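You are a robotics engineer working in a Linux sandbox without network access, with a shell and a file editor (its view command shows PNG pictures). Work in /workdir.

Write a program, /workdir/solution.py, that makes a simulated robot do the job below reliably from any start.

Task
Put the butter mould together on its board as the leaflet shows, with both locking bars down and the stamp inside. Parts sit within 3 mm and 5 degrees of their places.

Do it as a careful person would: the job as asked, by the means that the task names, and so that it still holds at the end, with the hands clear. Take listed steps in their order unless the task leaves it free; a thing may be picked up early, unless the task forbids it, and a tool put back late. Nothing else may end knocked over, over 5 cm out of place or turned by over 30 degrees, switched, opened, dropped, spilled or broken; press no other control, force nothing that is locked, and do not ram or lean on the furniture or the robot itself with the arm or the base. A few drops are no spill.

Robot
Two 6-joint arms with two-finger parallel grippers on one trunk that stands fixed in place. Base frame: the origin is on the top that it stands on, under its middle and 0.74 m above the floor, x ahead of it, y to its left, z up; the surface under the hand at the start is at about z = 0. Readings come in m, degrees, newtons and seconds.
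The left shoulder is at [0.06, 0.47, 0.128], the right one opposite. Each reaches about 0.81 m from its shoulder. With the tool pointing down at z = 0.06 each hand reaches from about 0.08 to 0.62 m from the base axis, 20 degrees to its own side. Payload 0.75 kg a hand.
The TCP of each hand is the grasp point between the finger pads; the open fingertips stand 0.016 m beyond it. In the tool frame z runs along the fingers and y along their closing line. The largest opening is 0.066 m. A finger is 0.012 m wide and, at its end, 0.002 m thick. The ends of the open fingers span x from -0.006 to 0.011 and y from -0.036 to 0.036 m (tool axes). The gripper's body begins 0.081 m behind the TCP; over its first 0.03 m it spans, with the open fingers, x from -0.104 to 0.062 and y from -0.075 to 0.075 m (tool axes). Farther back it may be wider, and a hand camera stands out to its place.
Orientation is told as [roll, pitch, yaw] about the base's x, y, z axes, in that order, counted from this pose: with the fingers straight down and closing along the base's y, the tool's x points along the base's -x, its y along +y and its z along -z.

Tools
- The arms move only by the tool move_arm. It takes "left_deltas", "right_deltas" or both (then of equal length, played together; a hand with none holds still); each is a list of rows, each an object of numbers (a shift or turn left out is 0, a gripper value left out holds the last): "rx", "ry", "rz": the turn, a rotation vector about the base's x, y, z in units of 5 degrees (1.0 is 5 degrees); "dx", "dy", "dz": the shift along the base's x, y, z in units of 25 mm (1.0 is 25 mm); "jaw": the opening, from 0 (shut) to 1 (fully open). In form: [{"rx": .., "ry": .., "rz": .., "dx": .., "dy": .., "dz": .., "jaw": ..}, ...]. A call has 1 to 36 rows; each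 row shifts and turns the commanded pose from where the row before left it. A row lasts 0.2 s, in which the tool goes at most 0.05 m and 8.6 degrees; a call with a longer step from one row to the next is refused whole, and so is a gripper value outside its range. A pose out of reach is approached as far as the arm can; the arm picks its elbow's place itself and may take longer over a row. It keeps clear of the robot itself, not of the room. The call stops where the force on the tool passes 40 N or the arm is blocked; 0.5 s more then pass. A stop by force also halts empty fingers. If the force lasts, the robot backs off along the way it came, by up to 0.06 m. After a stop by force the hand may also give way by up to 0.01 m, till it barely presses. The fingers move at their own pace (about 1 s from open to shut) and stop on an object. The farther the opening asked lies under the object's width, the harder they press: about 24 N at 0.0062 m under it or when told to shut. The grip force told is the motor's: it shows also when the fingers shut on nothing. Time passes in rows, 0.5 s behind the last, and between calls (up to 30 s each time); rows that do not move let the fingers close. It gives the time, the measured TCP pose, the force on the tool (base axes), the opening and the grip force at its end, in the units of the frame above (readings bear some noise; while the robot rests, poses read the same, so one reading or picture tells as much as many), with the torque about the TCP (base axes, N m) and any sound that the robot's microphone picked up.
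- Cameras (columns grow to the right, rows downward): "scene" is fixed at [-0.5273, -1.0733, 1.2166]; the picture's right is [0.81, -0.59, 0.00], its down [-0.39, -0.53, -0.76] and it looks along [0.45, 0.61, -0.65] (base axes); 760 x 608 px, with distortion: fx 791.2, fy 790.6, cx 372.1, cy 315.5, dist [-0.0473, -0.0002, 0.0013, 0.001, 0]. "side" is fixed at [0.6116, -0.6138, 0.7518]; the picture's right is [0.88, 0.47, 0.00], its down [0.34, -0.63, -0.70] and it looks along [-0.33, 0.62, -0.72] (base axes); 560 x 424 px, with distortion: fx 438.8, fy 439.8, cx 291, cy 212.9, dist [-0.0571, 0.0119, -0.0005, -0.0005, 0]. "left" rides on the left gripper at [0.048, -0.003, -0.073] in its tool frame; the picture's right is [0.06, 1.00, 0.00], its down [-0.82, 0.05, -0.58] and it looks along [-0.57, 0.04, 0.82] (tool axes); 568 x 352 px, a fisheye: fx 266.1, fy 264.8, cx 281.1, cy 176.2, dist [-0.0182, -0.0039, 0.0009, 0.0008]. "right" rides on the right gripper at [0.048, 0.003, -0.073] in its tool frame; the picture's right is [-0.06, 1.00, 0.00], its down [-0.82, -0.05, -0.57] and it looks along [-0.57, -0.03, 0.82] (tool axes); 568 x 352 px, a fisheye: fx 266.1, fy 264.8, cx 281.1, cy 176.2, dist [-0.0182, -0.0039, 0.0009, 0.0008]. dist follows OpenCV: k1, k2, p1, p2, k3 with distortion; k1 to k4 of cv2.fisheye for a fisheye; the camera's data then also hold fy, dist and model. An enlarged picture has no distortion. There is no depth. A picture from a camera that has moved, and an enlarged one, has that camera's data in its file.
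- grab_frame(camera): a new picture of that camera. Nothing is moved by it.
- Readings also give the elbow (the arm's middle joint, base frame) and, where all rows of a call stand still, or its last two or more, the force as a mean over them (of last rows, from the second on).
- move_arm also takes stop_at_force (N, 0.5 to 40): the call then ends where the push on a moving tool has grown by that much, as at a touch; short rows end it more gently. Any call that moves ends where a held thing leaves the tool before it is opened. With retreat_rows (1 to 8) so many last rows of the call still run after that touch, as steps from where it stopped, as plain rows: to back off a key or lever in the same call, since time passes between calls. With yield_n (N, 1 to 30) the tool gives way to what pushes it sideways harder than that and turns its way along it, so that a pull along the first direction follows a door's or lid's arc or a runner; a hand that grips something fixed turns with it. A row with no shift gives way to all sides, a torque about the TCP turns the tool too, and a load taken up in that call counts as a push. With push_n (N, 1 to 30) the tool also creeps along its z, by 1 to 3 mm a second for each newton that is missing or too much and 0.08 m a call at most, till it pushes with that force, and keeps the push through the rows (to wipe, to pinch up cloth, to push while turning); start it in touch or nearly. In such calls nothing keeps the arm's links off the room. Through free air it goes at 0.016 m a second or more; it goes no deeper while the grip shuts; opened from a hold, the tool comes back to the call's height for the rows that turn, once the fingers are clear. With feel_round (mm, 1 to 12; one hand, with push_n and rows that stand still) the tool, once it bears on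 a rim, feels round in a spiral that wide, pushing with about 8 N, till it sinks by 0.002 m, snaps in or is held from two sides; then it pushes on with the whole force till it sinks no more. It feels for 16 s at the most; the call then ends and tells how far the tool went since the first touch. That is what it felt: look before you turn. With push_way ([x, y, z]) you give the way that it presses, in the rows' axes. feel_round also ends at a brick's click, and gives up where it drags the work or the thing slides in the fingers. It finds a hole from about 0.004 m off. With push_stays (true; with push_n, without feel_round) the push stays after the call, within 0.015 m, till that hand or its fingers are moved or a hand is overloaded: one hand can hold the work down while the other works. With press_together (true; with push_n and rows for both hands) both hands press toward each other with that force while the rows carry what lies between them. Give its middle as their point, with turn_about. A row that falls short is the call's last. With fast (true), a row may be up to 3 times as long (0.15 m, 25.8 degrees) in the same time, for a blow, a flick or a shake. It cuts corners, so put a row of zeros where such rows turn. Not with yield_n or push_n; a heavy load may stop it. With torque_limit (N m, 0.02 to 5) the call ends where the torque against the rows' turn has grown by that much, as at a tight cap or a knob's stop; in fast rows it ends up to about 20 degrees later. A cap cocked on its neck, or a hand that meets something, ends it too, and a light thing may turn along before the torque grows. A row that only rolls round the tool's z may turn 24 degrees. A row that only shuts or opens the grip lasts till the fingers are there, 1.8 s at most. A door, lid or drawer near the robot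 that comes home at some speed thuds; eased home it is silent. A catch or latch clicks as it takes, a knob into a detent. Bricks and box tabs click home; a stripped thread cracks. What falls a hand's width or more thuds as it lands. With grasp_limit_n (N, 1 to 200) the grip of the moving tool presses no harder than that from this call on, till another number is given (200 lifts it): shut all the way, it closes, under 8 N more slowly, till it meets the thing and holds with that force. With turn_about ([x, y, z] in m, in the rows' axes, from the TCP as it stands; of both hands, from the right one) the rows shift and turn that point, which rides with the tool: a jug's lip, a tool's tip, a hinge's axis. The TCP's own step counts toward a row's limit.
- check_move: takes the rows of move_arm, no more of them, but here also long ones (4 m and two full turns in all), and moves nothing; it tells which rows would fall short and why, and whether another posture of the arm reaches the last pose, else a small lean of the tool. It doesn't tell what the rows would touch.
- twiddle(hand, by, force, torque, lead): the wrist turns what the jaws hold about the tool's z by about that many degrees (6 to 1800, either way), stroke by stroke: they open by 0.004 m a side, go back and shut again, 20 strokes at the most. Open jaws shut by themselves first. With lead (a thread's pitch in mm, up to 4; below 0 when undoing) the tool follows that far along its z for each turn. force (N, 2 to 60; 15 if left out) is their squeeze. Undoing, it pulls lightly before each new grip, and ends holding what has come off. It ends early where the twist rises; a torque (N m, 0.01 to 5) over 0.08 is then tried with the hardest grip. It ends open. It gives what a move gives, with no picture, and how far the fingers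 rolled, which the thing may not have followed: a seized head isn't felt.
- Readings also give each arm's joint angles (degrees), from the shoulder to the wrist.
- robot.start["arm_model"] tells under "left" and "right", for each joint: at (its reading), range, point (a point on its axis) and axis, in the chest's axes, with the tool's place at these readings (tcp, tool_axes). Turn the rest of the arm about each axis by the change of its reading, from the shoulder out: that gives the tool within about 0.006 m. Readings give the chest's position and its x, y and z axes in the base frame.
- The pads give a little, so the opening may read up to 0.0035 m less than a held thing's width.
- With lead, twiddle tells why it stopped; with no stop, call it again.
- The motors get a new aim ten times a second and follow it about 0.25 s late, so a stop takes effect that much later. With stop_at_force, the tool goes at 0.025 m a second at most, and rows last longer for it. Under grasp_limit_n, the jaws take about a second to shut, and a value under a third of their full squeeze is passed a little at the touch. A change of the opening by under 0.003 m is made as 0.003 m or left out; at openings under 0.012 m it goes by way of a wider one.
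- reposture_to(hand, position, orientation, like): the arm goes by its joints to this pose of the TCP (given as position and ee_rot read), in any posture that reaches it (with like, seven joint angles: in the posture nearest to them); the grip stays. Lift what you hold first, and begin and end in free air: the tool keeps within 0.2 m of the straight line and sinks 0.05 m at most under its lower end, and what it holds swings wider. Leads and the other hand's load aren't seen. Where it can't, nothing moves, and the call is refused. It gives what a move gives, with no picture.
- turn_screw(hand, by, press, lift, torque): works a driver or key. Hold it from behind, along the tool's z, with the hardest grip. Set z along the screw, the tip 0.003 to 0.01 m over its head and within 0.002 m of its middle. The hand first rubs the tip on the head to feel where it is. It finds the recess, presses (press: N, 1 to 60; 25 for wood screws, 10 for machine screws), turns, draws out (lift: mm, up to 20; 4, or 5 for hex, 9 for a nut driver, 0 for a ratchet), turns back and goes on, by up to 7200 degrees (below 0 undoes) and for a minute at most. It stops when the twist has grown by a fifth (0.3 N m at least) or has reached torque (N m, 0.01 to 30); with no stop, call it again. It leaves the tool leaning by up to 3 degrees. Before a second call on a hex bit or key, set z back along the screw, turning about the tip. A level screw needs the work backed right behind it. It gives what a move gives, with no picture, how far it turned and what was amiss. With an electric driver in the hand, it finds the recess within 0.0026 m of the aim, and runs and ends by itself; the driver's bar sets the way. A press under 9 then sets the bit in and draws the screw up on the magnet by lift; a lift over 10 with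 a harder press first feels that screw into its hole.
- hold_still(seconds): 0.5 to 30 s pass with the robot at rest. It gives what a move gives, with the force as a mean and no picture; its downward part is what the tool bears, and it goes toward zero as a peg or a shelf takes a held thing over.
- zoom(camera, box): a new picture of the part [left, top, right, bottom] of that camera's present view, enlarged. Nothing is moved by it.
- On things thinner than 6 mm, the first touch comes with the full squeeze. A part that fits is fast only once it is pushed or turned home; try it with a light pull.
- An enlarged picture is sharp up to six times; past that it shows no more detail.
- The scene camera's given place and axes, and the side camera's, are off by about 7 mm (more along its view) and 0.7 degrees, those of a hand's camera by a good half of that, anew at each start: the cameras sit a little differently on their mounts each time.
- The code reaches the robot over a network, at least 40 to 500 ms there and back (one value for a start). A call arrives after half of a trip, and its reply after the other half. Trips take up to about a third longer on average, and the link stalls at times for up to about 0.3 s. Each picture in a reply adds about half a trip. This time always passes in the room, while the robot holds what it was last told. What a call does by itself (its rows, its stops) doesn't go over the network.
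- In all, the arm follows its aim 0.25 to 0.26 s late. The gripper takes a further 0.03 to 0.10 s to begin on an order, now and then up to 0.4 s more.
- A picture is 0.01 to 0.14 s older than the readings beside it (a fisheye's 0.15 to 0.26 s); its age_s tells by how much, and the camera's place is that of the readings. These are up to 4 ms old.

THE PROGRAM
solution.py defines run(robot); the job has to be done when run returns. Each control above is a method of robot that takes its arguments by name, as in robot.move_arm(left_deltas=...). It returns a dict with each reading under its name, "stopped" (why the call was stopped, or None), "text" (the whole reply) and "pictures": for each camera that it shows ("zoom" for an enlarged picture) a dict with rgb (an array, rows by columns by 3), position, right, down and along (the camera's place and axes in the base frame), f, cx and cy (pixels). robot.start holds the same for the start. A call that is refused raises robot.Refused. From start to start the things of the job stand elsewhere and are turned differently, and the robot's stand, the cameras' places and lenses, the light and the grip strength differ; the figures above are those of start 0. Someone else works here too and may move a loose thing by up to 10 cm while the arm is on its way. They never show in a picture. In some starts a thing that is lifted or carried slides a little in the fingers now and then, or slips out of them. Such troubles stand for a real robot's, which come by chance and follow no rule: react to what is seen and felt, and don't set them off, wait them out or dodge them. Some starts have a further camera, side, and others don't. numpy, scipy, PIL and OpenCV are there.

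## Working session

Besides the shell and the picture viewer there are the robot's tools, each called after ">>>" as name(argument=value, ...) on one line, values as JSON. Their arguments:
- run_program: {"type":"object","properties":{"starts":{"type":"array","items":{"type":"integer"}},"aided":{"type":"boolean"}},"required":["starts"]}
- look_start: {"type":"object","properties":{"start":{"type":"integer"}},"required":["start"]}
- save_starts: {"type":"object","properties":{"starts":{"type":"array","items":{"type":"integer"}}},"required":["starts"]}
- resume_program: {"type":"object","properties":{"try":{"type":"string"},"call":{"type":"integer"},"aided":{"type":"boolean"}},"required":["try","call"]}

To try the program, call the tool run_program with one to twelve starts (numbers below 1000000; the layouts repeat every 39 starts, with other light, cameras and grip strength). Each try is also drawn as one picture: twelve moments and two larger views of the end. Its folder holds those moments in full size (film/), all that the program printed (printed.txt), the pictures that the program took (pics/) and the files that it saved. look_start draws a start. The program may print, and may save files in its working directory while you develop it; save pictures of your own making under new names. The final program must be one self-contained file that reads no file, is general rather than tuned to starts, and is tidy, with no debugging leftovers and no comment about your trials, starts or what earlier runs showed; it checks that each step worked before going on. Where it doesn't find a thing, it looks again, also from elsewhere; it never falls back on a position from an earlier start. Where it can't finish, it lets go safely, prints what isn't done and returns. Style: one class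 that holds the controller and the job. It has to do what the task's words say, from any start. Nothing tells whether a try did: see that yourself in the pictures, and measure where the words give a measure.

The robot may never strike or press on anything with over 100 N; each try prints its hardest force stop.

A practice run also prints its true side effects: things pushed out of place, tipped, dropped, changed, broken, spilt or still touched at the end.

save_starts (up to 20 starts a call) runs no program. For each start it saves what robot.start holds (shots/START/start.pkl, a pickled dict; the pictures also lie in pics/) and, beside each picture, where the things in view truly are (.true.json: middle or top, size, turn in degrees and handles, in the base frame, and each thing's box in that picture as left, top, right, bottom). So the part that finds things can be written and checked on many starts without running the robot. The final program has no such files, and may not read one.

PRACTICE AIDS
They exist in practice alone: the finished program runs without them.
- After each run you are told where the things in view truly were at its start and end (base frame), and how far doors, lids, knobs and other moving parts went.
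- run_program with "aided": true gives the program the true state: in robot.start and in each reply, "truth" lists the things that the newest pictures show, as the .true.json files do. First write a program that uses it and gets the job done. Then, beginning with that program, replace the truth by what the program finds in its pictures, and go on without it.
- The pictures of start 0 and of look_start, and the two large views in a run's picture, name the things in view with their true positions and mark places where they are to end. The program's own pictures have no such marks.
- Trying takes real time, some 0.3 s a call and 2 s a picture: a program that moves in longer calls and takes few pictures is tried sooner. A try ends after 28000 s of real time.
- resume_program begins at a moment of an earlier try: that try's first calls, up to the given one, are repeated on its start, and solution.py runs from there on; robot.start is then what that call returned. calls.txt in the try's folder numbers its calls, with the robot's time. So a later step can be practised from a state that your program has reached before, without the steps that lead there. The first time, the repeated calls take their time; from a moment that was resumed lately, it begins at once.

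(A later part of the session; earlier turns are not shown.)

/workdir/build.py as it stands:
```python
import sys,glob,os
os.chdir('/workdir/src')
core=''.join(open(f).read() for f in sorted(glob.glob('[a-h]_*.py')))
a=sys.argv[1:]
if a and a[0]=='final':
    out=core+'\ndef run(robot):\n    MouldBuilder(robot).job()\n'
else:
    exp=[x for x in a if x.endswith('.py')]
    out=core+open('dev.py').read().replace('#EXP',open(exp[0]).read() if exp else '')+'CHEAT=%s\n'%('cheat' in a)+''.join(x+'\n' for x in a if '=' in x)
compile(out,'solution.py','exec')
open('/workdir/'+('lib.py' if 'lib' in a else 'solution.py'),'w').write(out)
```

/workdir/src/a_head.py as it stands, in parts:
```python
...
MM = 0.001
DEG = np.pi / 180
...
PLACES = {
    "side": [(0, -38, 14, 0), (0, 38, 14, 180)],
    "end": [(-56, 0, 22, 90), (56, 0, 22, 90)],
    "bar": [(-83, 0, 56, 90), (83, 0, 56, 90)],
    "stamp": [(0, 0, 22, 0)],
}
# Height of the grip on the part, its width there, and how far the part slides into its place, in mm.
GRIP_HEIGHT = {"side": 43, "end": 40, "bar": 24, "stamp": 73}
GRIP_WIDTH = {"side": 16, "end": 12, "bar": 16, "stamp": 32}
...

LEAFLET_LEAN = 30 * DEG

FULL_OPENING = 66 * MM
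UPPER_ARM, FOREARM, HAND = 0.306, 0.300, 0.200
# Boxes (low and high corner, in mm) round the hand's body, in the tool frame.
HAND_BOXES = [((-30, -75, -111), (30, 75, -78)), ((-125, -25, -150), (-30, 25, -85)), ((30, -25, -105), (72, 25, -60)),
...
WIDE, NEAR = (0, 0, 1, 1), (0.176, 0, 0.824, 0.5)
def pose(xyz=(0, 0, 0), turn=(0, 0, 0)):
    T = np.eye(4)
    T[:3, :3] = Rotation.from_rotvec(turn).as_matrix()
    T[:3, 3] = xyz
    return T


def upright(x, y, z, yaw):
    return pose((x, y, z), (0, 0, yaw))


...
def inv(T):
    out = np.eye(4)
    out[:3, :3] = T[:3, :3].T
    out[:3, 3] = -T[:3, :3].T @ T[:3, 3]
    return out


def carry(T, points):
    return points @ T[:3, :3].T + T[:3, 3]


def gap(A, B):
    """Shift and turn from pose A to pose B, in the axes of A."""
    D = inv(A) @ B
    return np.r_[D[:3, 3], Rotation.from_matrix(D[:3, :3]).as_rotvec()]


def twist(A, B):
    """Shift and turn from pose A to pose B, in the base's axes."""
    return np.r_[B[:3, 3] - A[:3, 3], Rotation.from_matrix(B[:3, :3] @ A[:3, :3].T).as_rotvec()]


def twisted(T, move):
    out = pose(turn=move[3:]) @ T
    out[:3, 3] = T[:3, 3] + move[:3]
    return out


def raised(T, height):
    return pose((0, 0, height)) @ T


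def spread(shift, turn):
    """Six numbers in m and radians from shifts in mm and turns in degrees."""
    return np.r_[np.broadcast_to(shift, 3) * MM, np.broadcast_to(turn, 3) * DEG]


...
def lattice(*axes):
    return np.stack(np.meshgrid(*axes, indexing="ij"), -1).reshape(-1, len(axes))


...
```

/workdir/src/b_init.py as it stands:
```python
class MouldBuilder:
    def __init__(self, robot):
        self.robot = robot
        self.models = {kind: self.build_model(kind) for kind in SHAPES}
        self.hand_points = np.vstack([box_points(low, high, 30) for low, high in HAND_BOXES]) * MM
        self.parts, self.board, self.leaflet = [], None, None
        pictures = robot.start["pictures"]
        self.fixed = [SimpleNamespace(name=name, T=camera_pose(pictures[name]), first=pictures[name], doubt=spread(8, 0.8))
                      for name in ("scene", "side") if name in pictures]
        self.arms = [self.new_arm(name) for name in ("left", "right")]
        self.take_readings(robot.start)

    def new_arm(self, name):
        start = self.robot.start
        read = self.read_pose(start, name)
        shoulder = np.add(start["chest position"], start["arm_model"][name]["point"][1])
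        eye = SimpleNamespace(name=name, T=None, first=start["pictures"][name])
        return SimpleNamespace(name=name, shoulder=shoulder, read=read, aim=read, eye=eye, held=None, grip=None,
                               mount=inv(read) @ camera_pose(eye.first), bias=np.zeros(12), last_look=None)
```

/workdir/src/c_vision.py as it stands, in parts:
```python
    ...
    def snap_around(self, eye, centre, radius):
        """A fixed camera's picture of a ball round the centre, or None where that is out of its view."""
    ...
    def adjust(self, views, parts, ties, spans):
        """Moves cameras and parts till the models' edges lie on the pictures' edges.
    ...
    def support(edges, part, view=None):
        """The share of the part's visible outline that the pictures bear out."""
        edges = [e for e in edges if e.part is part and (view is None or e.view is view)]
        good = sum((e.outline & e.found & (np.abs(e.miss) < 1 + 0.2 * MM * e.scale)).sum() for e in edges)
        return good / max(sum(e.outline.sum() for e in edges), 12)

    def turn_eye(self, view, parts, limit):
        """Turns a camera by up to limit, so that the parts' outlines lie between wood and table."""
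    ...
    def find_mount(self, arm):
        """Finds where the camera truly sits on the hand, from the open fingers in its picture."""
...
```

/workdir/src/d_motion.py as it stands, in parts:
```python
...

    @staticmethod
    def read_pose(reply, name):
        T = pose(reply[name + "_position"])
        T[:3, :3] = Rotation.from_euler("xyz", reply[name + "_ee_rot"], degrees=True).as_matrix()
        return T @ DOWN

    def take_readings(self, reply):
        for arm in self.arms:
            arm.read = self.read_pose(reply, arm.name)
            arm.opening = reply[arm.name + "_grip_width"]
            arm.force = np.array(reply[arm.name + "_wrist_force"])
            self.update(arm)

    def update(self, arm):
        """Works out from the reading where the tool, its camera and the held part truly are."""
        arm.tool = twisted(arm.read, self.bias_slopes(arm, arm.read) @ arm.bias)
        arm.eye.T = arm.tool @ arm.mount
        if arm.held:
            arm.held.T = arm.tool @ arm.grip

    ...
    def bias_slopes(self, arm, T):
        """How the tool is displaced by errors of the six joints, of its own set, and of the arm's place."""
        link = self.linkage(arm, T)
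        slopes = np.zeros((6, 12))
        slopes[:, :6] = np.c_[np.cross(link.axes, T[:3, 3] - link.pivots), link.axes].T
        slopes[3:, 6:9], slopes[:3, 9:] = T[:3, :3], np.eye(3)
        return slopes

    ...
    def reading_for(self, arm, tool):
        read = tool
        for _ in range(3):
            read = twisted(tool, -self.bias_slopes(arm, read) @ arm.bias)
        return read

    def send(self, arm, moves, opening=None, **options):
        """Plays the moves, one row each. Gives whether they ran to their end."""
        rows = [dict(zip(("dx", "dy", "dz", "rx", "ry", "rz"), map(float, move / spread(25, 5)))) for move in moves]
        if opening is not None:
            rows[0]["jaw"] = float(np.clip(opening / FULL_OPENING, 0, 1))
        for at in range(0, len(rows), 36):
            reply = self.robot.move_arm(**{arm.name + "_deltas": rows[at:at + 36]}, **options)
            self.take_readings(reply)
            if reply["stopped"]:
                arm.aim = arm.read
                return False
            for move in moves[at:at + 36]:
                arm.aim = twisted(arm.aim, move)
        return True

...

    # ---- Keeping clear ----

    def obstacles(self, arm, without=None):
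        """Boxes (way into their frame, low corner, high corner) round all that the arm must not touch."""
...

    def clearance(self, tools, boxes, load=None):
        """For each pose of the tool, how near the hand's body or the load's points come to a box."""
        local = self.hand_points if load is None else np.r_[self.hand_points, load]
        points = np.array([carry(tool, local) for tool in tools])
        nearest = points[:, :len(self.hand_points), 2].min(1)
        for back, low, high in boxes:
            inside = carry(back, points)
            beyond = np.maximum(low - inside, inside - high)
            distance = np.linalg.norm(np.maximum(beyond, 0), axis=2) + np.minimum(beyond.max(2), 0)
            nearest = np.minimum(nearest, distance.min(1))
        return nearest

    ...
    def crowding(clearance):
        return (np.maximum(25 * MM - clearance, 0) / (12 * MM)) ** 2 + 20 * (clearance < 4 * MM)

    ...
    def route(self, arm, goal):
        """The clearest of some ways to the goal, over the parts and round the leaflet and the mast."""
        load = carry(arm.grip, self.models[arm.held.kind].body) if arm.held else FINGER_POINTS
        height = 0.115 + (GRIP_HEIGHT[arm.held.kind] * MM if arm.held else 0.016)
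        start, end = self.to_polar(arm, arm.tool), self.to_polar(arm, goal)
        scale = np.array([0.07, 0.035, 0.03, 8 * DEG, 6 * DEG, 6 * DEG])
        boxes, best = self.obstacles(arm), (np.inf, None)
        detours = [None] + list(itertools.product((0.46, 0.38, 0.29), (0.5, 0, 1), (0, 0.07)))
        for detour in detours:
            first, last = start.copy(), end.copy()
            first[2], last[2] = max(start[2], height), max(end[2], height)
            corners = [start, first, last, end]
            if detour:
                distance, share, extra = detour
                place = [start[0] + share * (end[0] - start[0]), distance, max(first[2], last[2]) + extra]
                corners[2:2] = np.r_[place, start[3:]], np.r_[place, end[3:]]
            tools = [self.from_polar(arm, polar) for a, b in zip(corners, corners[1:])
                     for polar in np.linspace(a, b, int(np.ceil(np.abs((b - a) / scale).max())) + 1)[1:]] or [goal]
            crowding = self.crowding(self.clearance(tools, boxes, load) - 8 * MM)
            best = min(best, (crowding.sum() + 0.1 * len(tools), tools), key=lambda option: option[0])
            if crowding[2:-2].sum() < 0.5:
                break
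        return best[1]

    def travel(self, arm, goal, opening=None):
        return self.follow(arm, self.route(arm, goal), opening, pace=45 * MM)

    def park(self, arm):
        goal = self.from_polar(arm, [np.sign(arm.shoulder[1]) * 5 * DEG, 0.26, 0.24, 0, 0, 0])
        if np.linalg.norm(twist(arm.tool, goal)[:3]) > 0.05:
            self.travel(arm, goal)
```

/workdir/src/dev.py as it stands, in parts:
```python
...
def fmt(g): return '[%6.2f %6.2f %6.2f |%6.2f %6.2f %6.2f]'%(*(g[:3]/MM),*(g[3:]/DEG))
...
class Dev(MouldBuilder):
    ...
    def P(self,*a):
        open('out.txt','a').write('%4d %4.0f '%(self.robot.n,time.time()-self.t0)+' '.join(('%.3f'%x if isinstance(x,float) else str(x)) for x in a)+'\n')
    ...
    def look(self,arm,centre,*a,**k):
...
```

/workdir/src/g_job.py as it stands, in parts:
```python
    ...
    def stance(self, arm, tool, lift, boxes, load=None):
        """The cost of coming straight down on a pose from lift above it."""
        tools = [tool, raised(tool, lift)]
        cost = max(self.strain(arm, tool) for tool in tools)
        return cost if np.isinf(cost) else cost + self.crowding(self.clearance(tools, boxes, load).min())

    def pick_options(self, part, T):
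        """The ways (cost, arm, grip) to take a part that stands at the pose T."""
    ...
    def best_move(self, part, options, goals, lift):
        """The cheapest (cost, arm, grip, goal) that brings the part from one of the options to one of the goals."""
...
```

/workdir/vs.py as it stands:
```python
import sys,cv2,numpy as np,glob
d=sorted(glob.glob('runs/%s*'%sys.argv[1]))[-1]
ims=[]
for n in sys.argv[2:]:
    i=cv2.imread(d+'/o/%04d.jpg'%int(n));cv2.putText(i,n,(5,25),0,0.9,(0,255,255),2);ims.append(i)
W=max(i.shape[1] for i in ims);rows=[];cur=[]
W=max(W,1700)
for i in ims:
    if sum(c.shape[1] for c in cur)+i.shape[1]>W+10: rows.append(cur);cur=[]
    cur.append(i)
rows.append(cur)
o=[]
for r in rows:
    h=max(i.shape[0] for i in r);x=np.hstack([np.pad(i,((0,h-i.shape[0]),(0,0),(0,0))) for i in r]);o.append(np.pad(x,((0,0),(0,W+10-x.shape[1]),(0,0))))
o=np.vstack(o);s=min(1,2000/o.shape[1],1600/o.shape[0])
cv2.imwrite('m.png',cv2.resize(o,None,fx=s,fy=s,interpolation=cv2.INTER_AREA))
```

View /workdir/m.png

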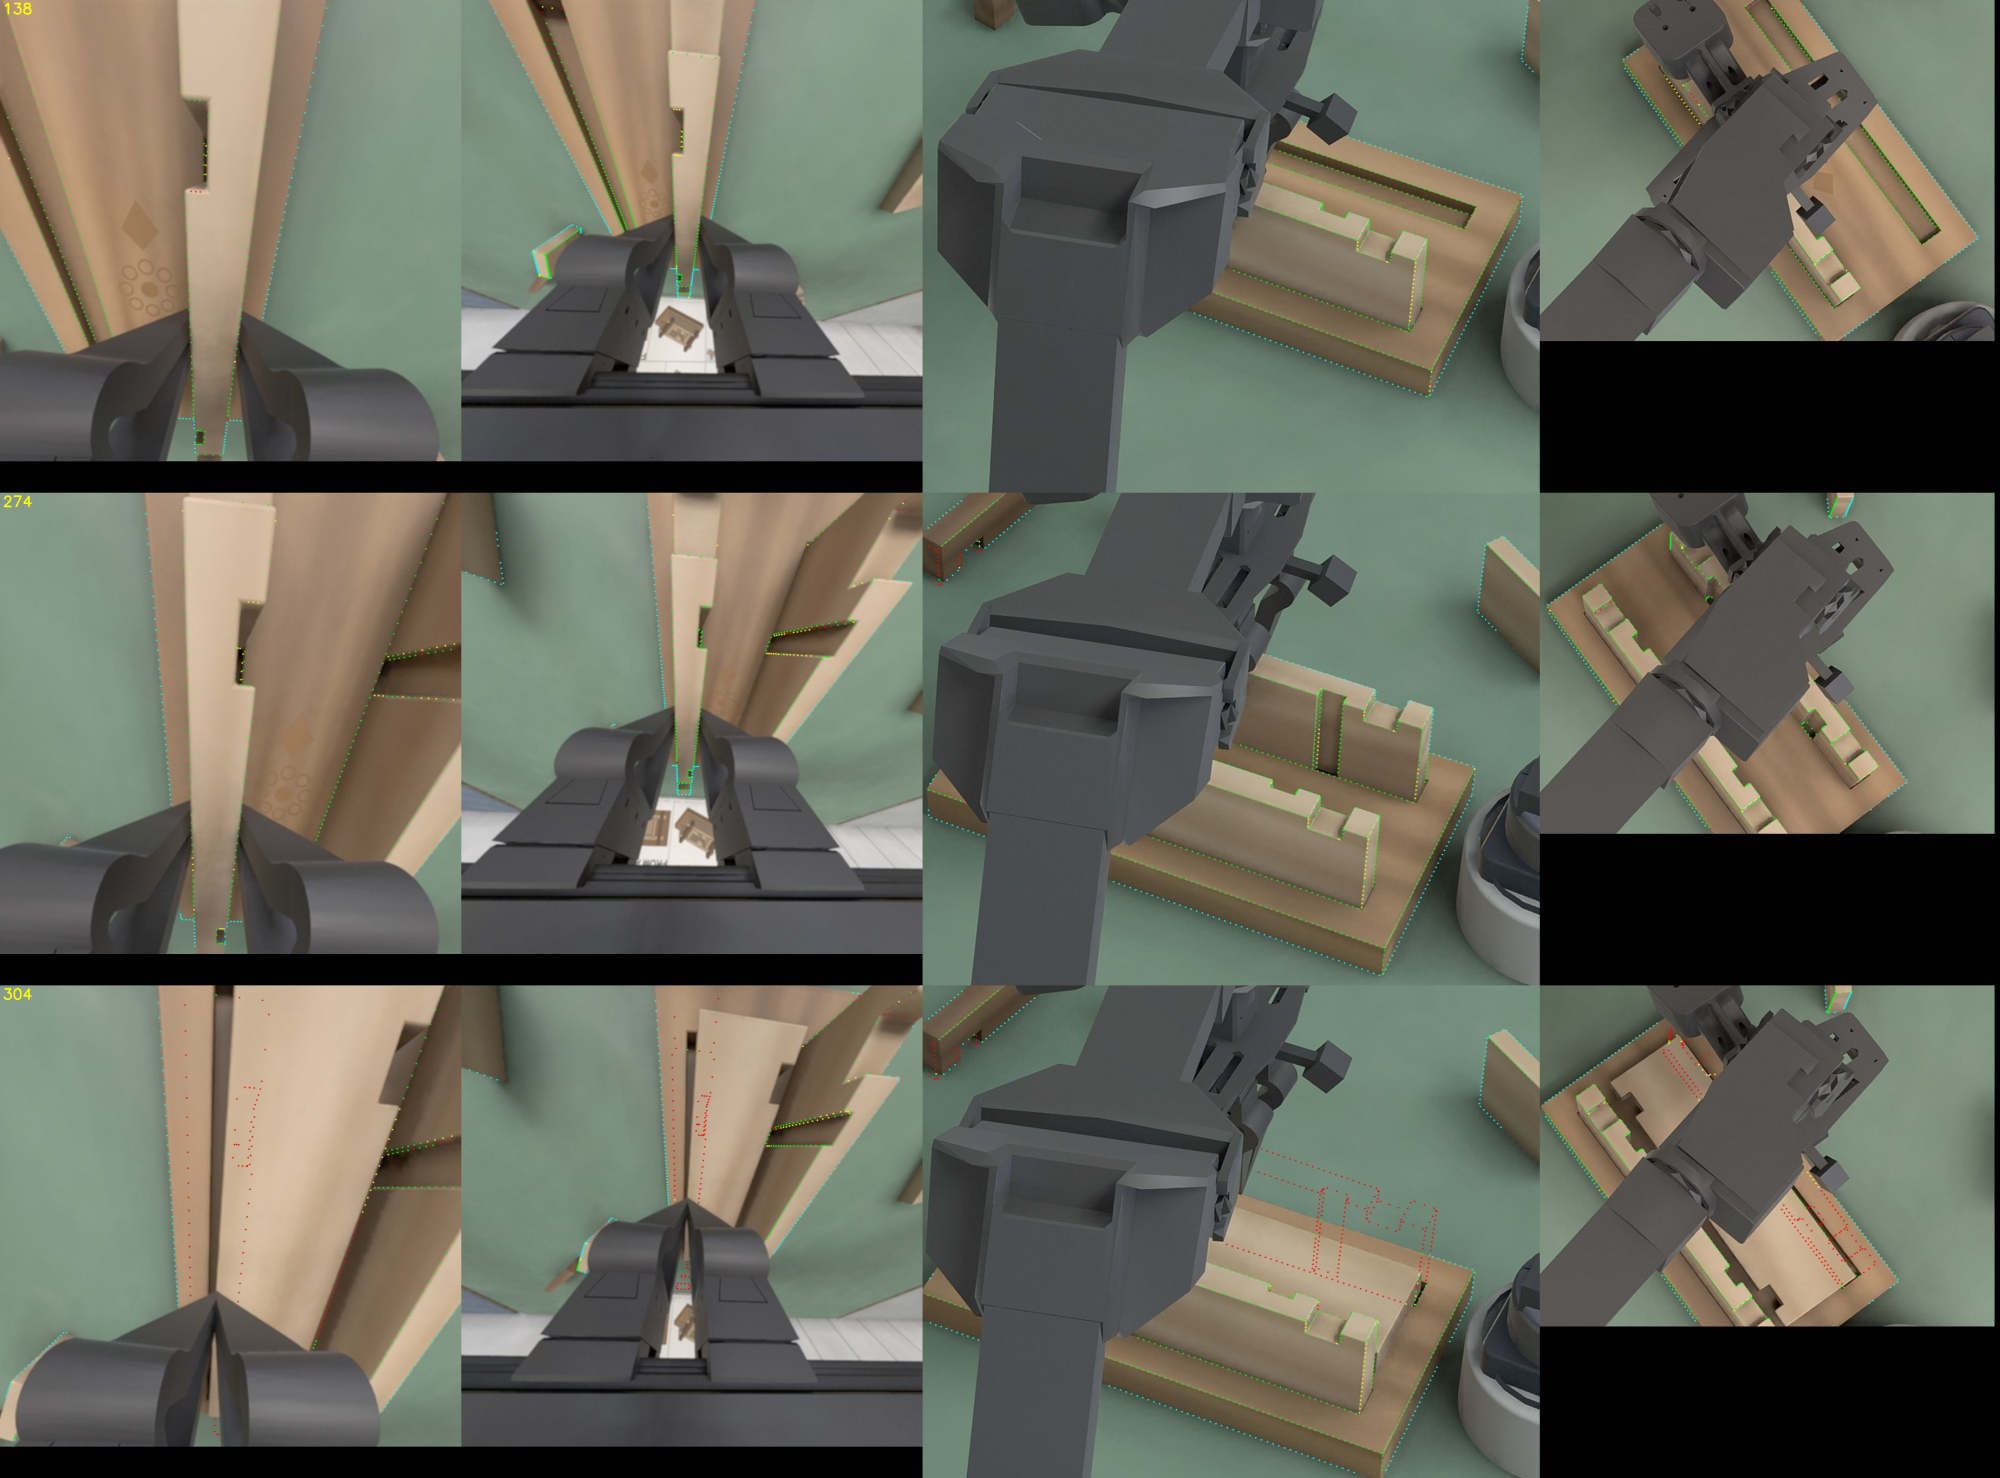

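```bash
cd /workdir && sed -n '238,290p' runs/010_start25/calls.txt | cut -c1-110 | awk 'NR<22 || NR>34'; awk '$1>=274 && $1<=282' runs/010_start25/out.txt | cut -c1-175 | sed 's/  */ /g'; head -c 600 runs/010_start25/printed.txt; ls runs/010_start25 runs/010_start25/film
```

```text
238 201.2 s zoom
239 201.5 s zoom
240 201.8 s zoom
241 205.7 s move_arm
242 205.9 s zoom
243 207.5 s move_arm
244 208.4 s move_arm
245 208.6 s zoom
246 209.7 s move_arm
247 211.2 s move_arm
248 212.3 s move_arm
249 213.8 s move_arm
250 213.9 s zoom
251 214.2 s zoom
252 218.4 s move_arm
253 218.6 s zoom
254 218.8 s zoom
255 220.2 s move_arm
256 221.3 s move_arm
257 221.5 s zoom
258 221.7 s zoom
272 232.8 s zoom
273 233.2 s zoom
274 233.5 s zoom
275 235.4 s move_arm
276 236.8 s move_arm
277 237.3 s move_arm
278 237.4 s zoom
279 237.7 s zoom
280 238.8 s move_arm
281 239.7 s move_arm
282 240.5 s move_arm
283 241.4 s move_arm
284 242.3 s move_arm
285 243.2 s move_arm
286 244.0 s move_arm
287 244.9 s move_arm
288 245.8 s move_arm
289 246.7 s move_arm
290 247.5 s move_arm
 274 322 look l 4 d [ -0.48 -0.14 0.26 | 0.09 -0.05 0.16] grip [ -0.21 -0.01 -0.08 | 0.06 0.22 0.06] bo1.00 si0.97 en1.00 si*1.00 en1.00 ba0.74
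 274 322 RESULT in [ -0.06 0.48 2.70 | -0.23 -0.05 0.03] board [189.9 14.5]
 277 328 STOPPED stopped in row 1 (left hand): the held thing left the tool; the commanded pose is now the measured one
 279 330 look l 2 d [ 0.40 -1.20 -0.26 | -0.17 0.07 -0.03] grip [ 0.02 0.76 -2.81 | -0.79 -1.90 0.19] bo0.95 si0.92 en1.00 si*0.40 en1.00
 279 330 PECK side (0, -1.5)
runs/010_start25:
calls.txt
film
film.png
o
out.txt
pics
printed.txt
solution.py

runs/010_start25/film:
00_0s.png
01_48s.png
02_81s.png
03_128s.png
04_198s.png
05_273s.png
06_416s.png
07_543s.png
08_668s.png
09_822s.png
10_965s.png
11_1176s.png
```

```bash
cd /workdir && python3 vs.py 010 258 279
```

```text
(no output)
```

View /workdir/m.png

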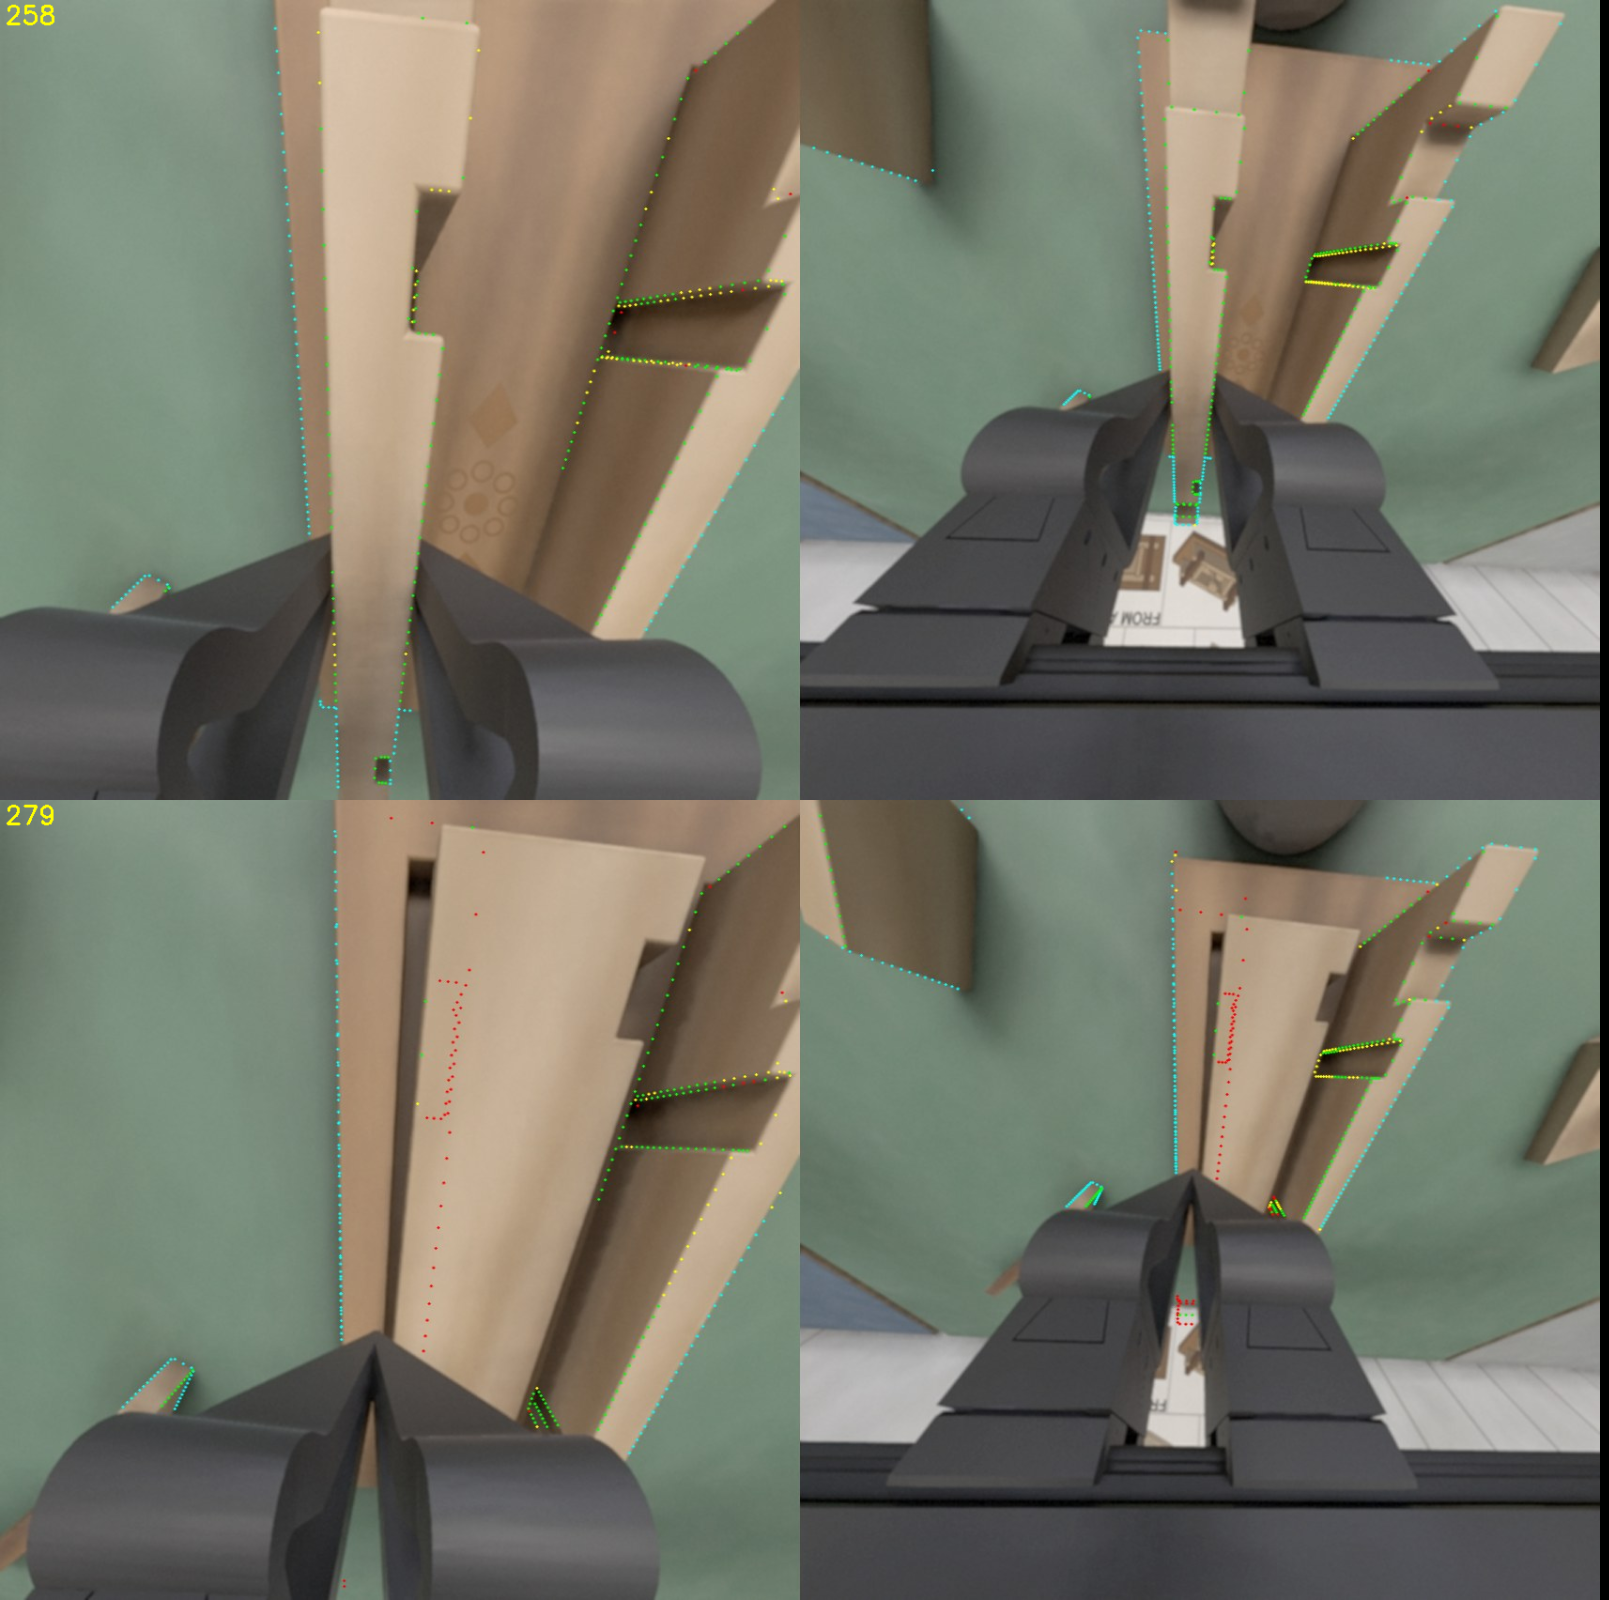

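```bash
cd /workdir/src && python3 - <<'E'
s=open('a_head.py').read()
s=s.replace('''GRIP_HEIGHT = {"side": 43, "end": 40, "bar": 24, "stamp": 73}''','''GRIP_HEIGHT = {"side": 41, "end": 38, "bar": 25, "stamp": 73}''')
s=s.replace('''
LEAFLET_LEAN''','''# The way into a place: height and shift toward the leading end in mm, and tilt in degrees. One end
# enters first with room to spare and is then brought up to its wall, which lines up the other end.
ENTRIES = {
    "side": [(14, -1.8, 2.2), (9.5, -1.8, 2.2), (7, 1.0, 2.2), (4, 1.0, 1.8), (0, 0, 0)],
    "end": [(58.5, -1.4, 7), (53.5, -1.4, 7), (50, 1.3, 7), (45, 1.3, 7), (36, 0, 0), (0, 0, 0)],
    "bar": [(17, 1.0, 6), (15, 1.0, 6), (12, -1.0, 6), (9.5, 0.8, 5), (7.5, 0.8, 5), (4.5, -0.8, 4), (0, 0, 0)],
    "stamp": [(58, -1.2, 7), (53, -1.2, 7), (50.5, 1.0, 7), (45, 1.0, 6), (36, 0, 0), (0, 0, 0)],
}
# Sideways shifts, in mm, by which a part that rests on a rim feels for the opening.
SEARCH = (0, 0, 0, 0.9, 0.9, -0.9, -0.9, 1.7, 1.7, -1.7, -1.7)

LEAFLET_LEAN''')
s=s.replace('''# Boxes (low''','''# How far, either way, a joint's command can move before friction lets the joint follow.
PLAY = np.array([0.18, 0.5, 0.25, 0.1, 0.05, 0.35]) * DEG
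STIFFNESS = 1.4 / MM  # N for each m by which the command lies beyond a touch
# Boxes (low''')
open('a_head.py','w').write(s)

s=open('b_init.py').read()
s=s.replace("bias=np.zeros(12), last_look=None)","bias=np.zeros(12), slack=np.zeros(6),\n                               last_look=None)")
open('b_init.py','w').write(s)

s=open('d_motion.py').read()
a=s.index("    def send(");b=s.index("    # ---- Keeping clear")
s=s[:a]+'''    def joint_moves(self, arm, move):
        return np.linalg.solve(self.bias_slopes(arm, arm.read)[:, :6], move)

    def send(self, arm, moves, opening=None):
        """Plays the moves, one row each, and keeps track of the command and of the joints' play."""
        rows = [dict(zip(("dx", "dy", "dz", "rx", "ry", "rz"), map(float, move / spread(25, 5)))) for move in moves]
        if opening is not None:
            rows[0]["jaw"] = float(np.clip(opening / FULL_OPENING, 0, 1))
        before = arm.read
        for at in range(0, len(rows), 36):
            reply = self.robot.move_arm(**{arm.name + "_deltas": rows[at:at + 36]})
            self.take_readings(reply)
            for move in moves[at:at + 36]:
                arm.aim = twisted(arm.aim, move)
            if reply["stopped"]:
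                arm.aim = arm.read
            if arm.held and arm.opening < GRIP_WIDTH[arm.held.kind] * MM - 5 * MM:
                self.lose(arm)
            if reply["stopped"]:
                raise LookupError(reply["stopped"])
        asked = self.joint_moves(arm, moves[-1])
        moved = asked if len(moves) > 1 else self.joint_moves(arm, twist(before, arm.read))
        arm.slack = np.where(np.abs(moved) > 0.15 * DEG, np.sign(moved) * PLAY, np.clip(arm.slack + asked - moved, -PLAY, PLAY))

    def lose(self, arm):
        part, arm.held = arm.held, None
        self.parts = [other for other in self.parts if other is not part]
        raise LookupError(f"the {part.kind} slipped out of the fingers")

    def take_up(self, arm, move):
        """What has to be added to a move to take up the play of the joints that it turns."""
        joints = self.joint_moves(arm, move)
        share = np.clip(np.abs(joints) / (0.08 * DEG) - 0.3, 0, 1)
        return self.bias_slopes(arm, arm.read)[:, :6] @ (share * (np.sign(joints) * PLAY - arm.slack))

    def nudge(self, arm, move, opening=None):
        self.send(arm, [move + self.take_up(arm, move)], opening)

    def follow(self, arm, tools, opening=None, pace=15 * MM):
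        """Leads the tool through the poses, by at most pace in a row."""
        moves, last = [], arm.read
        for tool in tools:
            read = self.reading_for(arm, tool)
            move, last = twist(last, read), read
            count = int(max(np.linalg.norm(move[:3]) / pace, np.linalg.norm(move[3:]) / (8.4 * DEG))) + 1
            moves += [move / count] * count
        self.send(arm, [self.take_up(arm, moves[0])] + moves, opening)

    def set_fingers(self, arm, opening):
        self.send(arm, [np.zeros(6)], opening)

    def settle(self, arm, tool, within, opening=None):
        """Brings the soft arm to a pose nearby, to within the given shifts and turns if it can."""
        self.follow(arm, [tool], opening)
        for _ in range(4):
            miss = twist(arm.tool, tool)
            if (np.abs(miss) < within).all() or np.abs(miss[:3]).max() > 20 * MM or np.abs(miss[3:]).max() > 5 * DEG:
                break
            self.nudge(arm, miss * np.where(np.abs(miss) < within / 2, 0, 0.8))
        return bool((np.abs(twist(arm.tool, tool)) < 3 * within).all())

'''+s[b:]
s=s.replace("        return self.follow(arm, self.route(arm, goal), opening, pace=45 * MM)","        self.follow(arm, self.route(arm, goal), opening, pace=45 * MM)")
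open('d_motion.py','w').write(s)

s=open('g_job.py').read()
s+='''    def relay(self, part, options, goals, lift):
        """A move that stands the part on a free spot, from where one of the arms gets it to a goal."""
        boxes, body = self.obstacles(self.arms[0], without=part), self.models[part.kind].body
        spots = [upright(x, y, 0, yaw * DEG) for x, y, yaw in lattice(
            np.arange(0.1, 0.47, 0.04), np.arange(-0.24, 0.25, 0.04), np.arange(0, 360, 30))]
        room = self.clearance(spots, boxes, body)
        far = [max(np.linalg.norm(spot[:2, 3] - arm.shoulder[:2]) for arm in self.arms) for spot in spots]
        order = np.argsort(np.maximum(far, 0.5) + 2 * np.maximum(0.05 - room, 0))
        best = (np.inf, None, None, None)
        for index in order[room[order] > 0.02][:90]:
            first = self.best_move(part, options, [spots[index]], 0.03)
            if first[0] < best[0]:
                total = first[0] + self.best_move(part, self.pick_options(part, spots[index]), goals, lift)[0]
                best = min(best, (total + self.crowding(room[index] / 2), *first[1:]), key=lambda option: option[0])
            if best[0] < 1:
                break
        return best

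    def plan(self, kind):
        """The next move for a part of this kind: (part, arm, grip, goal, seat). A relay has no seat."""
        taken = [part.seat[:3, 3] for part in self.parts if part.kind == kind and part.seat is not None]
        seats = [seat for index in range(len(PLACES[kind])) for seat in self.seats(kind, index)
                 if not any(np.allclose(seat[:3, 3], place) for place in taken)]
        goals, lift = [self.board.T @ seat for seat in seats], ENTRIES[kind][0][0] * MM + 0.01
        loose = [(part, self.pick_options(part, part.T)) for part in self.parts if part.kind == kind and part.seat is None]
        (cost, arm, grip, goal), part, options = min(
            ((self.best_move(part, options, goals, lift), part, options) for part, options in loose), key=lambda move: move[0][0])
        if cost > 6:
            other = self.relay(part, options, goals, lift)
            if other[0] + 5 < cost:
                return (part, *other[1:], None)
        if arm is None:
            raise RuntimeError(f"no arm can bring the {kind} to its place")
        return part, arm, grip, goal, inv(self.board.T) @ goal

'''
s=s.replace("self.clearance(tools, boxes, load).min()","self.hand_clearance(tools, boxes, load).min()")
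open('g_job.py','w').write(s)

s=open('d_motion.py').read()
a=s.index("    def clearance(");b=s.index("    @staticmethod\n    def crowding")
s=s[:a]+'''    @staticmethod
    def clearance(poses, boxes, points):
        """For each pose, how near the points that it carries come to a box."""
        poses = np.array(poses)
        points = points @ poses[:, :3, :3].transpose(0, 2, 1) + poses[:, None, :3, 3]
        nearest = np.full(len(poses), np.inf)
        for back, low, high in boxes:
            inside = carry(back, points)
            beyond = np.maximum(low - inside, inside - high)
            distance = np.linalg.norm(np.maximum(beyond, 0), axis=2) + np.minimum(beyond.max(2), 0)
            nearest = np.minimum(nearest, distance.min(1))
        return nearest

    def hand_clearance(self, tools, boxes, load=None):
        """For each pose of the tool, how near the hand comes to the table, or it or its load to a box."""
        points = self.hand_points if load is None else np.r_[self.hand_points, load]
        return np.minimum(self.clearance(tools, boxes, points), [carry(tool, self.hand_points)[:, 2].min() for tool in tools])

'''+s[b:]
s=s.replace("self.crowding(self.clearance(tools, boxes, load) - 8 * MM)","self.crowding(self.hand_clearance(tools, boxes, load) - 8 * MM)")
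open('d_motion.py','w').write(s)
E
cat > h_act.py <<'E'
    # ---- Taking and setting ----

    def confirm(self, arm, part, zooms):
        """Looks at a part from the hand, and makes sure that it is where it was thought to be."""
        if self.support(self.look(arm, part.T[:3, 3], zooms), part) < 0.6:
            raise LookupError(f"the {part.kind} is not where it was")

    def pick(self, arm, part, grip):
        width = GRIP_WIDTH[part.kind] * MM
        self.travel(arm, raised(part.T @ grip, 0.07), width + 30 * MM)
        self.confirm(arm, part, (WIDE,))
        self.settle(arm, raised(part.T @ grip, 0.046), spread((3, 3, 5), 1.5), width + 15 * MM)
        self.confirm(arm, part, (NEAR,))
        if not self.settle(arm, part.T @ grip, spread((1.2, 1.2, 2), 1)):
            raise LookupError(f"the fingers did not get round the {part.kind}")
        self.set_fingers(arm, 0)
        if abs(arm.opening - width + 1 * MM) > 3 * MM:
            raise LookupError(f"the fingers missed the {part.kind}")
        arm.held, arm.grip, arm.square_grip, part.seat = part, inv(arm.tool) @ part.T, inv(grip), None
        self.follow(arm, [raised(arm.tool, 0.04)])
        self.confirm(arm, part, (NEAR, WIDE))

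    def release(self, arm, seat):
        """Takes the load off the part, opens the fingers a little and draws them straight up."""
        part = arm.held
        self.send(arm, [np.r_[0, 0, np.clip(arm.force[2] / STIFFNESS, 0, 12 * MM), 0, 0, 0]])
        arm.held, part.seat = None, seat
        self.set_fingers(arm, (GRIP_WIDTH[part.kind] + (10 if part.kind == "bar" else 18)) * MM)
        self.follow(arm, [raised(arm.tool, 0.015), raised(arm.tool, 0.05)])

    def true_seat(self, part, seat):
        """The seat's pose, moved with the grooves and notches of the sides as these really stand."""
        sides = [side for side in self.parts if side.kind == "side" and side.seat is not None]
        if part.kind == "side":
            return self.board.T @ seat
        nominal = np.array([[seat[0, 3], side.seat[1, 3], 70 * MM] for side in sides])
        actual = np.array([carry(inv(self.board.T) @ side.T @ inv(side.seat), point) for side, point in zip(sides, nominal)])
        shift, line = (actual - nominal).mean(0), actual[1] - actual[0]
        return self.board.T @ pose(seat[:3, 3] + shift * [1, 1, 0], (0, 0, -line[0] / line[1])) @ pose(-seat[:3, 3]) @ seat

    def steer(self, arm, goal, sink, gain, turns=(1, 1, 1)):
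        """One step that sinks the held part and corrects its place and its turn toward the goal."""
        T = arm.held.T
        miss = twist(T, goal)
        turn = gap(T, goal)[3:]
        turn = T[:3, :3] @ (np.sign(turn) * np.clip(0.8 * (np.abs(turn) - 0.25 * DEG), 0, 2.5 * DEG) * turns)
        shift = np.r_[np.clip(gain * miss[:2], -4 * MM, 4 * MM), -sink]
        self.nudge(arm, np.r_[shift + np.cross(turn, arm.tool[:3, 3] - T[:3, 3]), turn])

    def work_in(self, arm, seat, lead):
        """Lowers the held part along its entry, feeling sideways where it rests on a rim. Gives whether it got home."""
        part, stuck, baseline = arm.held, 0, []
        for height, shift, tilt in ENTRIES[part.kind]:
            for _ in range(24):
                frame = self.true_seat(part, seat) @ lead
                goal = frame @ pose((shift * MM, 0, height * MM), (0, tilt * DEG, 0)) @ inv(lead)
                miss = carry(inv(frame), part.T[:3, 3]) - [shift * MM, 0, height * MM]
                load = arm.force[2] - np.median(baseline or [arm.force[2]])
                self.trace(part, frame, lead, height, load, stuck)
                if load < 3:
                    stuck, aside = 0, np.hypot(*miss[:2])
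                    if height and miss[2] < 0.9 * MM and abs(miss[0]) < 0.8 * MM:
                        break
                    sink = np.clip(miss[2] - 4 * MM, 2 * MM, 6 * MM) if height == 0 or miss[2] > 2 * MM else max(miss[2], 0)
                    self.steer(arm, goal, sink, 0.6)
                    if len(baseline) < 3:
                        baseline.append(arm.force[2])
                elif height == 0 and miss[2] < 1.5 * MM:
                    return True
                elif stuck < len(SEARCH):
                    if stuck % 4 == 0:
                        self.look(arm, goal[:3, 3], (NEAR,))
                    goal = frame @ pose((0, SEARCH[stuck] * MM, 0)) @ inv(frame) @ goal
                    self.steer(arm, goal, np.clip((4.5 - load) / STIFFNESS, 0, 1 * MM), 1.0, (1, 0, 1))
                    stuck += 1
                else:
                    return False
            else:
                return False
        return False

    def trace(self, *a):
        pass

    def insert(self, arm, seat):
        part = arm.held
        height, shift, tilt = ENTRIES[part.kind][0]
        lead = upright(0, 0, 0, 90 * DEG if part.kind == "stamp" else 0)
        if (inv(arm.grip) @ arm.mount)[:3, 3] @ lead[:3, 0] < 0:
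            lead = lead @ upright(0, 0, 0, np.pi)

        def above(extra):
            start = lead @ pose((shift * MM, 0, height * MM + extra), (0, tilt * DEG, 0)) @ inv(lead)
            return self.true_seat(part, seat) @ start @ inv(arm.grip)

        self.travel(arm, above(0.03))
        self.confirm(arm, self.board, (NEAR, WIDE))
        for _ in range(8):
            self.settle(arm, above(0.011), spread((2, 2, 4), 1))
            self.look(arm, (self.board.T @ seat)[:3, 3], (NEAR, WIDE), fixed=True)
            if self.work_in(arm, seat, lead):
                self.steer(arm, part.T, 2.5 * MM, 0)
                self.look(arm, part.T[:3, 3], (NEAR, WIDE))
                if np.abs(carry(inv(self.board.T @ seat) @ part.T, self.models[part.kind].body) - self.models[part.kind].body)[:, 2].max() < 2 * MM:
                    return self.release(arm, seat)
            self.send(arm, [np.r_[0, 0, np.clip(arm.force[2] / STIFFNESS, 0, 12 * MM), 0, 0, 0]])
            self.follow(arm, [raised(arm.tool, above(0.02)[2, 3] - arm.tool[2, 3])], pace=8 * MM)
        raise RuntimeError(f"the {part.kind} does not go into its place")

    def set_down(self, arm, goal):
        """Stands the held part on the table."""
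        part = arm.held
        self.travel(arm, raised(goal, 0.035) @ inv(arm.grip))
        self.look(arm, goal[:3, 3], (NEAR, WIDE))
        self.settle(arm, raised(goal, 0.012) @ inv(arm.grip), spread((4, 4, 4), 1))
        baseline = arm.force[2]
        for _ in range(14):
            self.steer(arm, goal, 2.5 * MM, 0.3)
            if arm.force[2] - baseline > 3.5:
                break
        self.release(arm, None)

    def move_part(self, kind):
        part, arm, grip, goal, seat = self.plan(kind)
        for other in self.arms:
            if other is not arm:
                self.park(other)
        self.pick(arm, part, grip)
        if seat is None:
            self.set_down(arm, goal)
        else:
            self.insert(arm, seat)
        self.confirm(arm, part, (NEAR, WIDE))

E
cat > dev_exp3.py <<'E'
    def job(self):
        for arm in self.arms:
            self.find_mount(arm); self.P('mount',arm.name,np.round(arm.mount[:3,3]*1000,1))
        for arm in self.arms:
            self.look(arm,self.board.T[:3,3],(WIDE,))
        for arm in self.arms: self.park(arm)
        for eye in self.fixed:
            v=self.snap_around(eye,self.board.T[:3,3],.35)
            self.turn_eye(v,self.parts,2*DEG)
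            e=self.adjust([v],self.parts,[(eye,None,eye.T,eye.doubt)],(8,5,4,3,2)); eye.doubt=spread(1,.05)
        for kind in PLACES:
            while any(p.kind==kind and p.seat is None for p in self.parts):
                self.move_part(kind)
E
python3 - <<'E'
s=open('dev.py').read()
a=s.index("    def send(");b=s.index("#EXP")
s=s[:a]+'''    def send(self,arm,moves,opening=None):
        before=arm.read
        try: super().send(arm,moves,opening)
        except LookupError as e: self.P('  STOPPED',e,self.robot.last['stopped']); raise
        with open('sends.txt','a') as f:
            print(self.robot.n,arm.name[0],len(moves),*np.round(self.joint_moves(arm,twist(before,arm.read))/DEG,2),*np.round(self.joint_moves(arm,twist(arm.read,arm.aim))/DEG,2),*arm.force,arm.opening,file=f)
    def trace(self,part,frame,lead,height,load,stuck):
        self.P('   step',part.kind,'to',height,fmt(gap(frame,part.T@lead)),'load %.1f'%load,'stuck %d'%stuck if stuck else '')
    def plan(self,kind):
        r=super().plan(kind); part,arm,grip,goal,seat=r
        self.P('PLAN',kind,arm.name,'tilt %.0f'%(np.arccos(-grip[2,2])/DEG),np.round(grip[:3,3]*1000),'from',np.round(part.T[:2,3],3),'to',np.round(goal[:3,3],3),'RELAY' if seat is None else '')
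        return r
    def work_in(self,arm,seat,lead):
        n=self.robot.n; r=super().work_in(arm,seat,lead); self.P('WORK',arm.held.kind,r,'calls',self.robot.n-n); return r
    def release(self,arm,seat):
        p=arm.held
        if seat is not None: self.P('RELEASE',fmt(gap(self.board.T@seat,p.T)),arm.force,'board',np.round(self.board.T[:2,3]*1000,1))
        super().release(arm,seat)
'''+s[b:]
open('dev.py','w').write(s)
E
cd .. && python3 build.py dev_exp3.py cheat
```

```text
(no output)
```

>>> run_program(starts=[1,14], aided=true)

```text
start 1: the program ran to its end; ended at 386 s after 346 calls; force stops 0; side effects: none; picture: runs/011_start1/film.png
truly, at the start (base frame, m): mould board middle [0.205, -0.047, 0.011], turned -23.0 degrees; grooved mould side middle [0.099, 0.241, 0.03], turned -49.0 degrees; mould end middle [0.191, -0.214, 0.026], turned -109.0 degrees; notched locking bar middle [0.355, -0.271, 0.014], turned -68.0 degrees; grooved mould side middle [0.396, 0.342, 0.03], turned 37.0 degrees; mould end middle [0.058, -0.24, 0.026], turned -133.0 degrees; notched locking bar middle [0.257, -0.372, 0.014], turned 74.0 degrees; butter stamp middle [0.392, 0.196, 0.042], turned 78.0 degrees; mould leaflet middle [0.57, -0.099, 0.133], turned -95.0 degrees
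truly, at the end (base frame, m): mould board middle [0.204, -0.046, 0.011], turned -23.0 degrees; grooved mould side middle [0.189, -0.081, 0.044], turned -23.0 degrees; mould end middle [0.152, -0.023, 0.048], turned -23.0 degrees; notched locking bar middle [0.281, -0.078, 0.07], turned -23.0 degrees; grooved mould side middle [0.219, -0.011, 0.044], turned 157.0 degrees; mould end middle [0.256, -0.067, 0.048], turned 157.0 degrees; notched locking bar middle [0.128, -0.014, 0.07], turned 157.0 degrees; butter stamp middle [0.203, -0.044, 0.064], turned -23.0 degrees; mould leaflet middle [0.57, -0.099, 0.133], turned -95.0 degrees
Traceback (most recent call last):
  File "solution.py", line 978, in run
    d.job()
    ~~~~~^^
  File "solution.py", line 970, in job
    self.move_part(kind)
    ~~~~~~~~~~~~~~^^^^^^
  File "solution.py", line 887, in move_part
    self.confirm(arm, part, (NEAR, WIDE))
    ~~~~~~~~~~~~^^^^^^^^^^^^^^^^^^^^^^^^^
  File "solution.py", line 760, in confirm
    raise LookupError(f"the {part.kind} is not where it was")
LookupError: the stamp is not where it was

start 14: the program ran to its end; ended at 236 s after 211 calls; force stops 0; side effects: none; picture: runs/011_start14/film.png
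truly, at the start (base frame, m): mould board middle [0.195, 0.005, 0.011], turned 1.0 degrees; grooved mould side middle [0.279, 0.355, 0.03], turned -59.0 degrees; mould end middle [0.134, -0.159, 0.026], turned -91.0 degrees; notched locking bar middle [0.414, -0.219, 0.014], turned 87.0 degrees; grooved mould side middle [0.305, 0.172, 0.03], turned 171.0 degrees; mould end middle [0.128, -0.206, 0.026], turned -107.0 degrees; notched locking bar middle [0.393, -0.036, 0.014], turned -30.0 degrees; butter stamp middle [0.423, 0.341, 0.042], turned 11.0 degrees; mould leaflet middle [0.622, -0.02, 0.133], turned -88.0 degrees
truly, at the end (base frame, m): mould board middle [0.188, 0.003, 0.011], turned 1.0 degrees; grooved mould side middle [0.188, -0.036, 0.044], turned 1.0 degrees; mould end middle [0.244, 0.002, 0.048], turned 1.0 degrees; notched locking bar middle [0.441, -0.277, 0.014], turned 87.0 degrees; grooved mould side middle [0.187, 0.041, 0.044], turned -179.0 degrees; mould end middle [0.131, 0.001, 0.048], turned -179.0 degrees; notched locking bar middle [0.393, -0.036, 0.014], turned -30.0 degrees; butter stamp middle [0.423, 0.341, 0.042], turned 11.0 degrees; mould leaflet middle [0.622, -0.02, 0.133], turned -88.0 degrees
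Traceback (most recent call last):
  File "solution.py", line 978, in run
    d.job()
    ~~~~~^^
  File "solution.py", line 970, in job
    self.move_part(kind)
    ~~~~~~~~~~~~~~^^^^^^
  File "solution.py", line 882, in move_part
    self.pick(arm, part, grip)
    ~~~~~~~~~^^^^^^^^^^^^^^^^^
  File "solution.py", line 767, in pick
    self.confirm(arm, part, (NEAR,))
    ~~~~~~~~~~~~^^^^^^^^^^^^^^^^^^^^
  File "solution.py", line 760, in confirm
    raise LookupError(f"the {part.kind} is not where it was")
LookupError: the bar is not where it was
```

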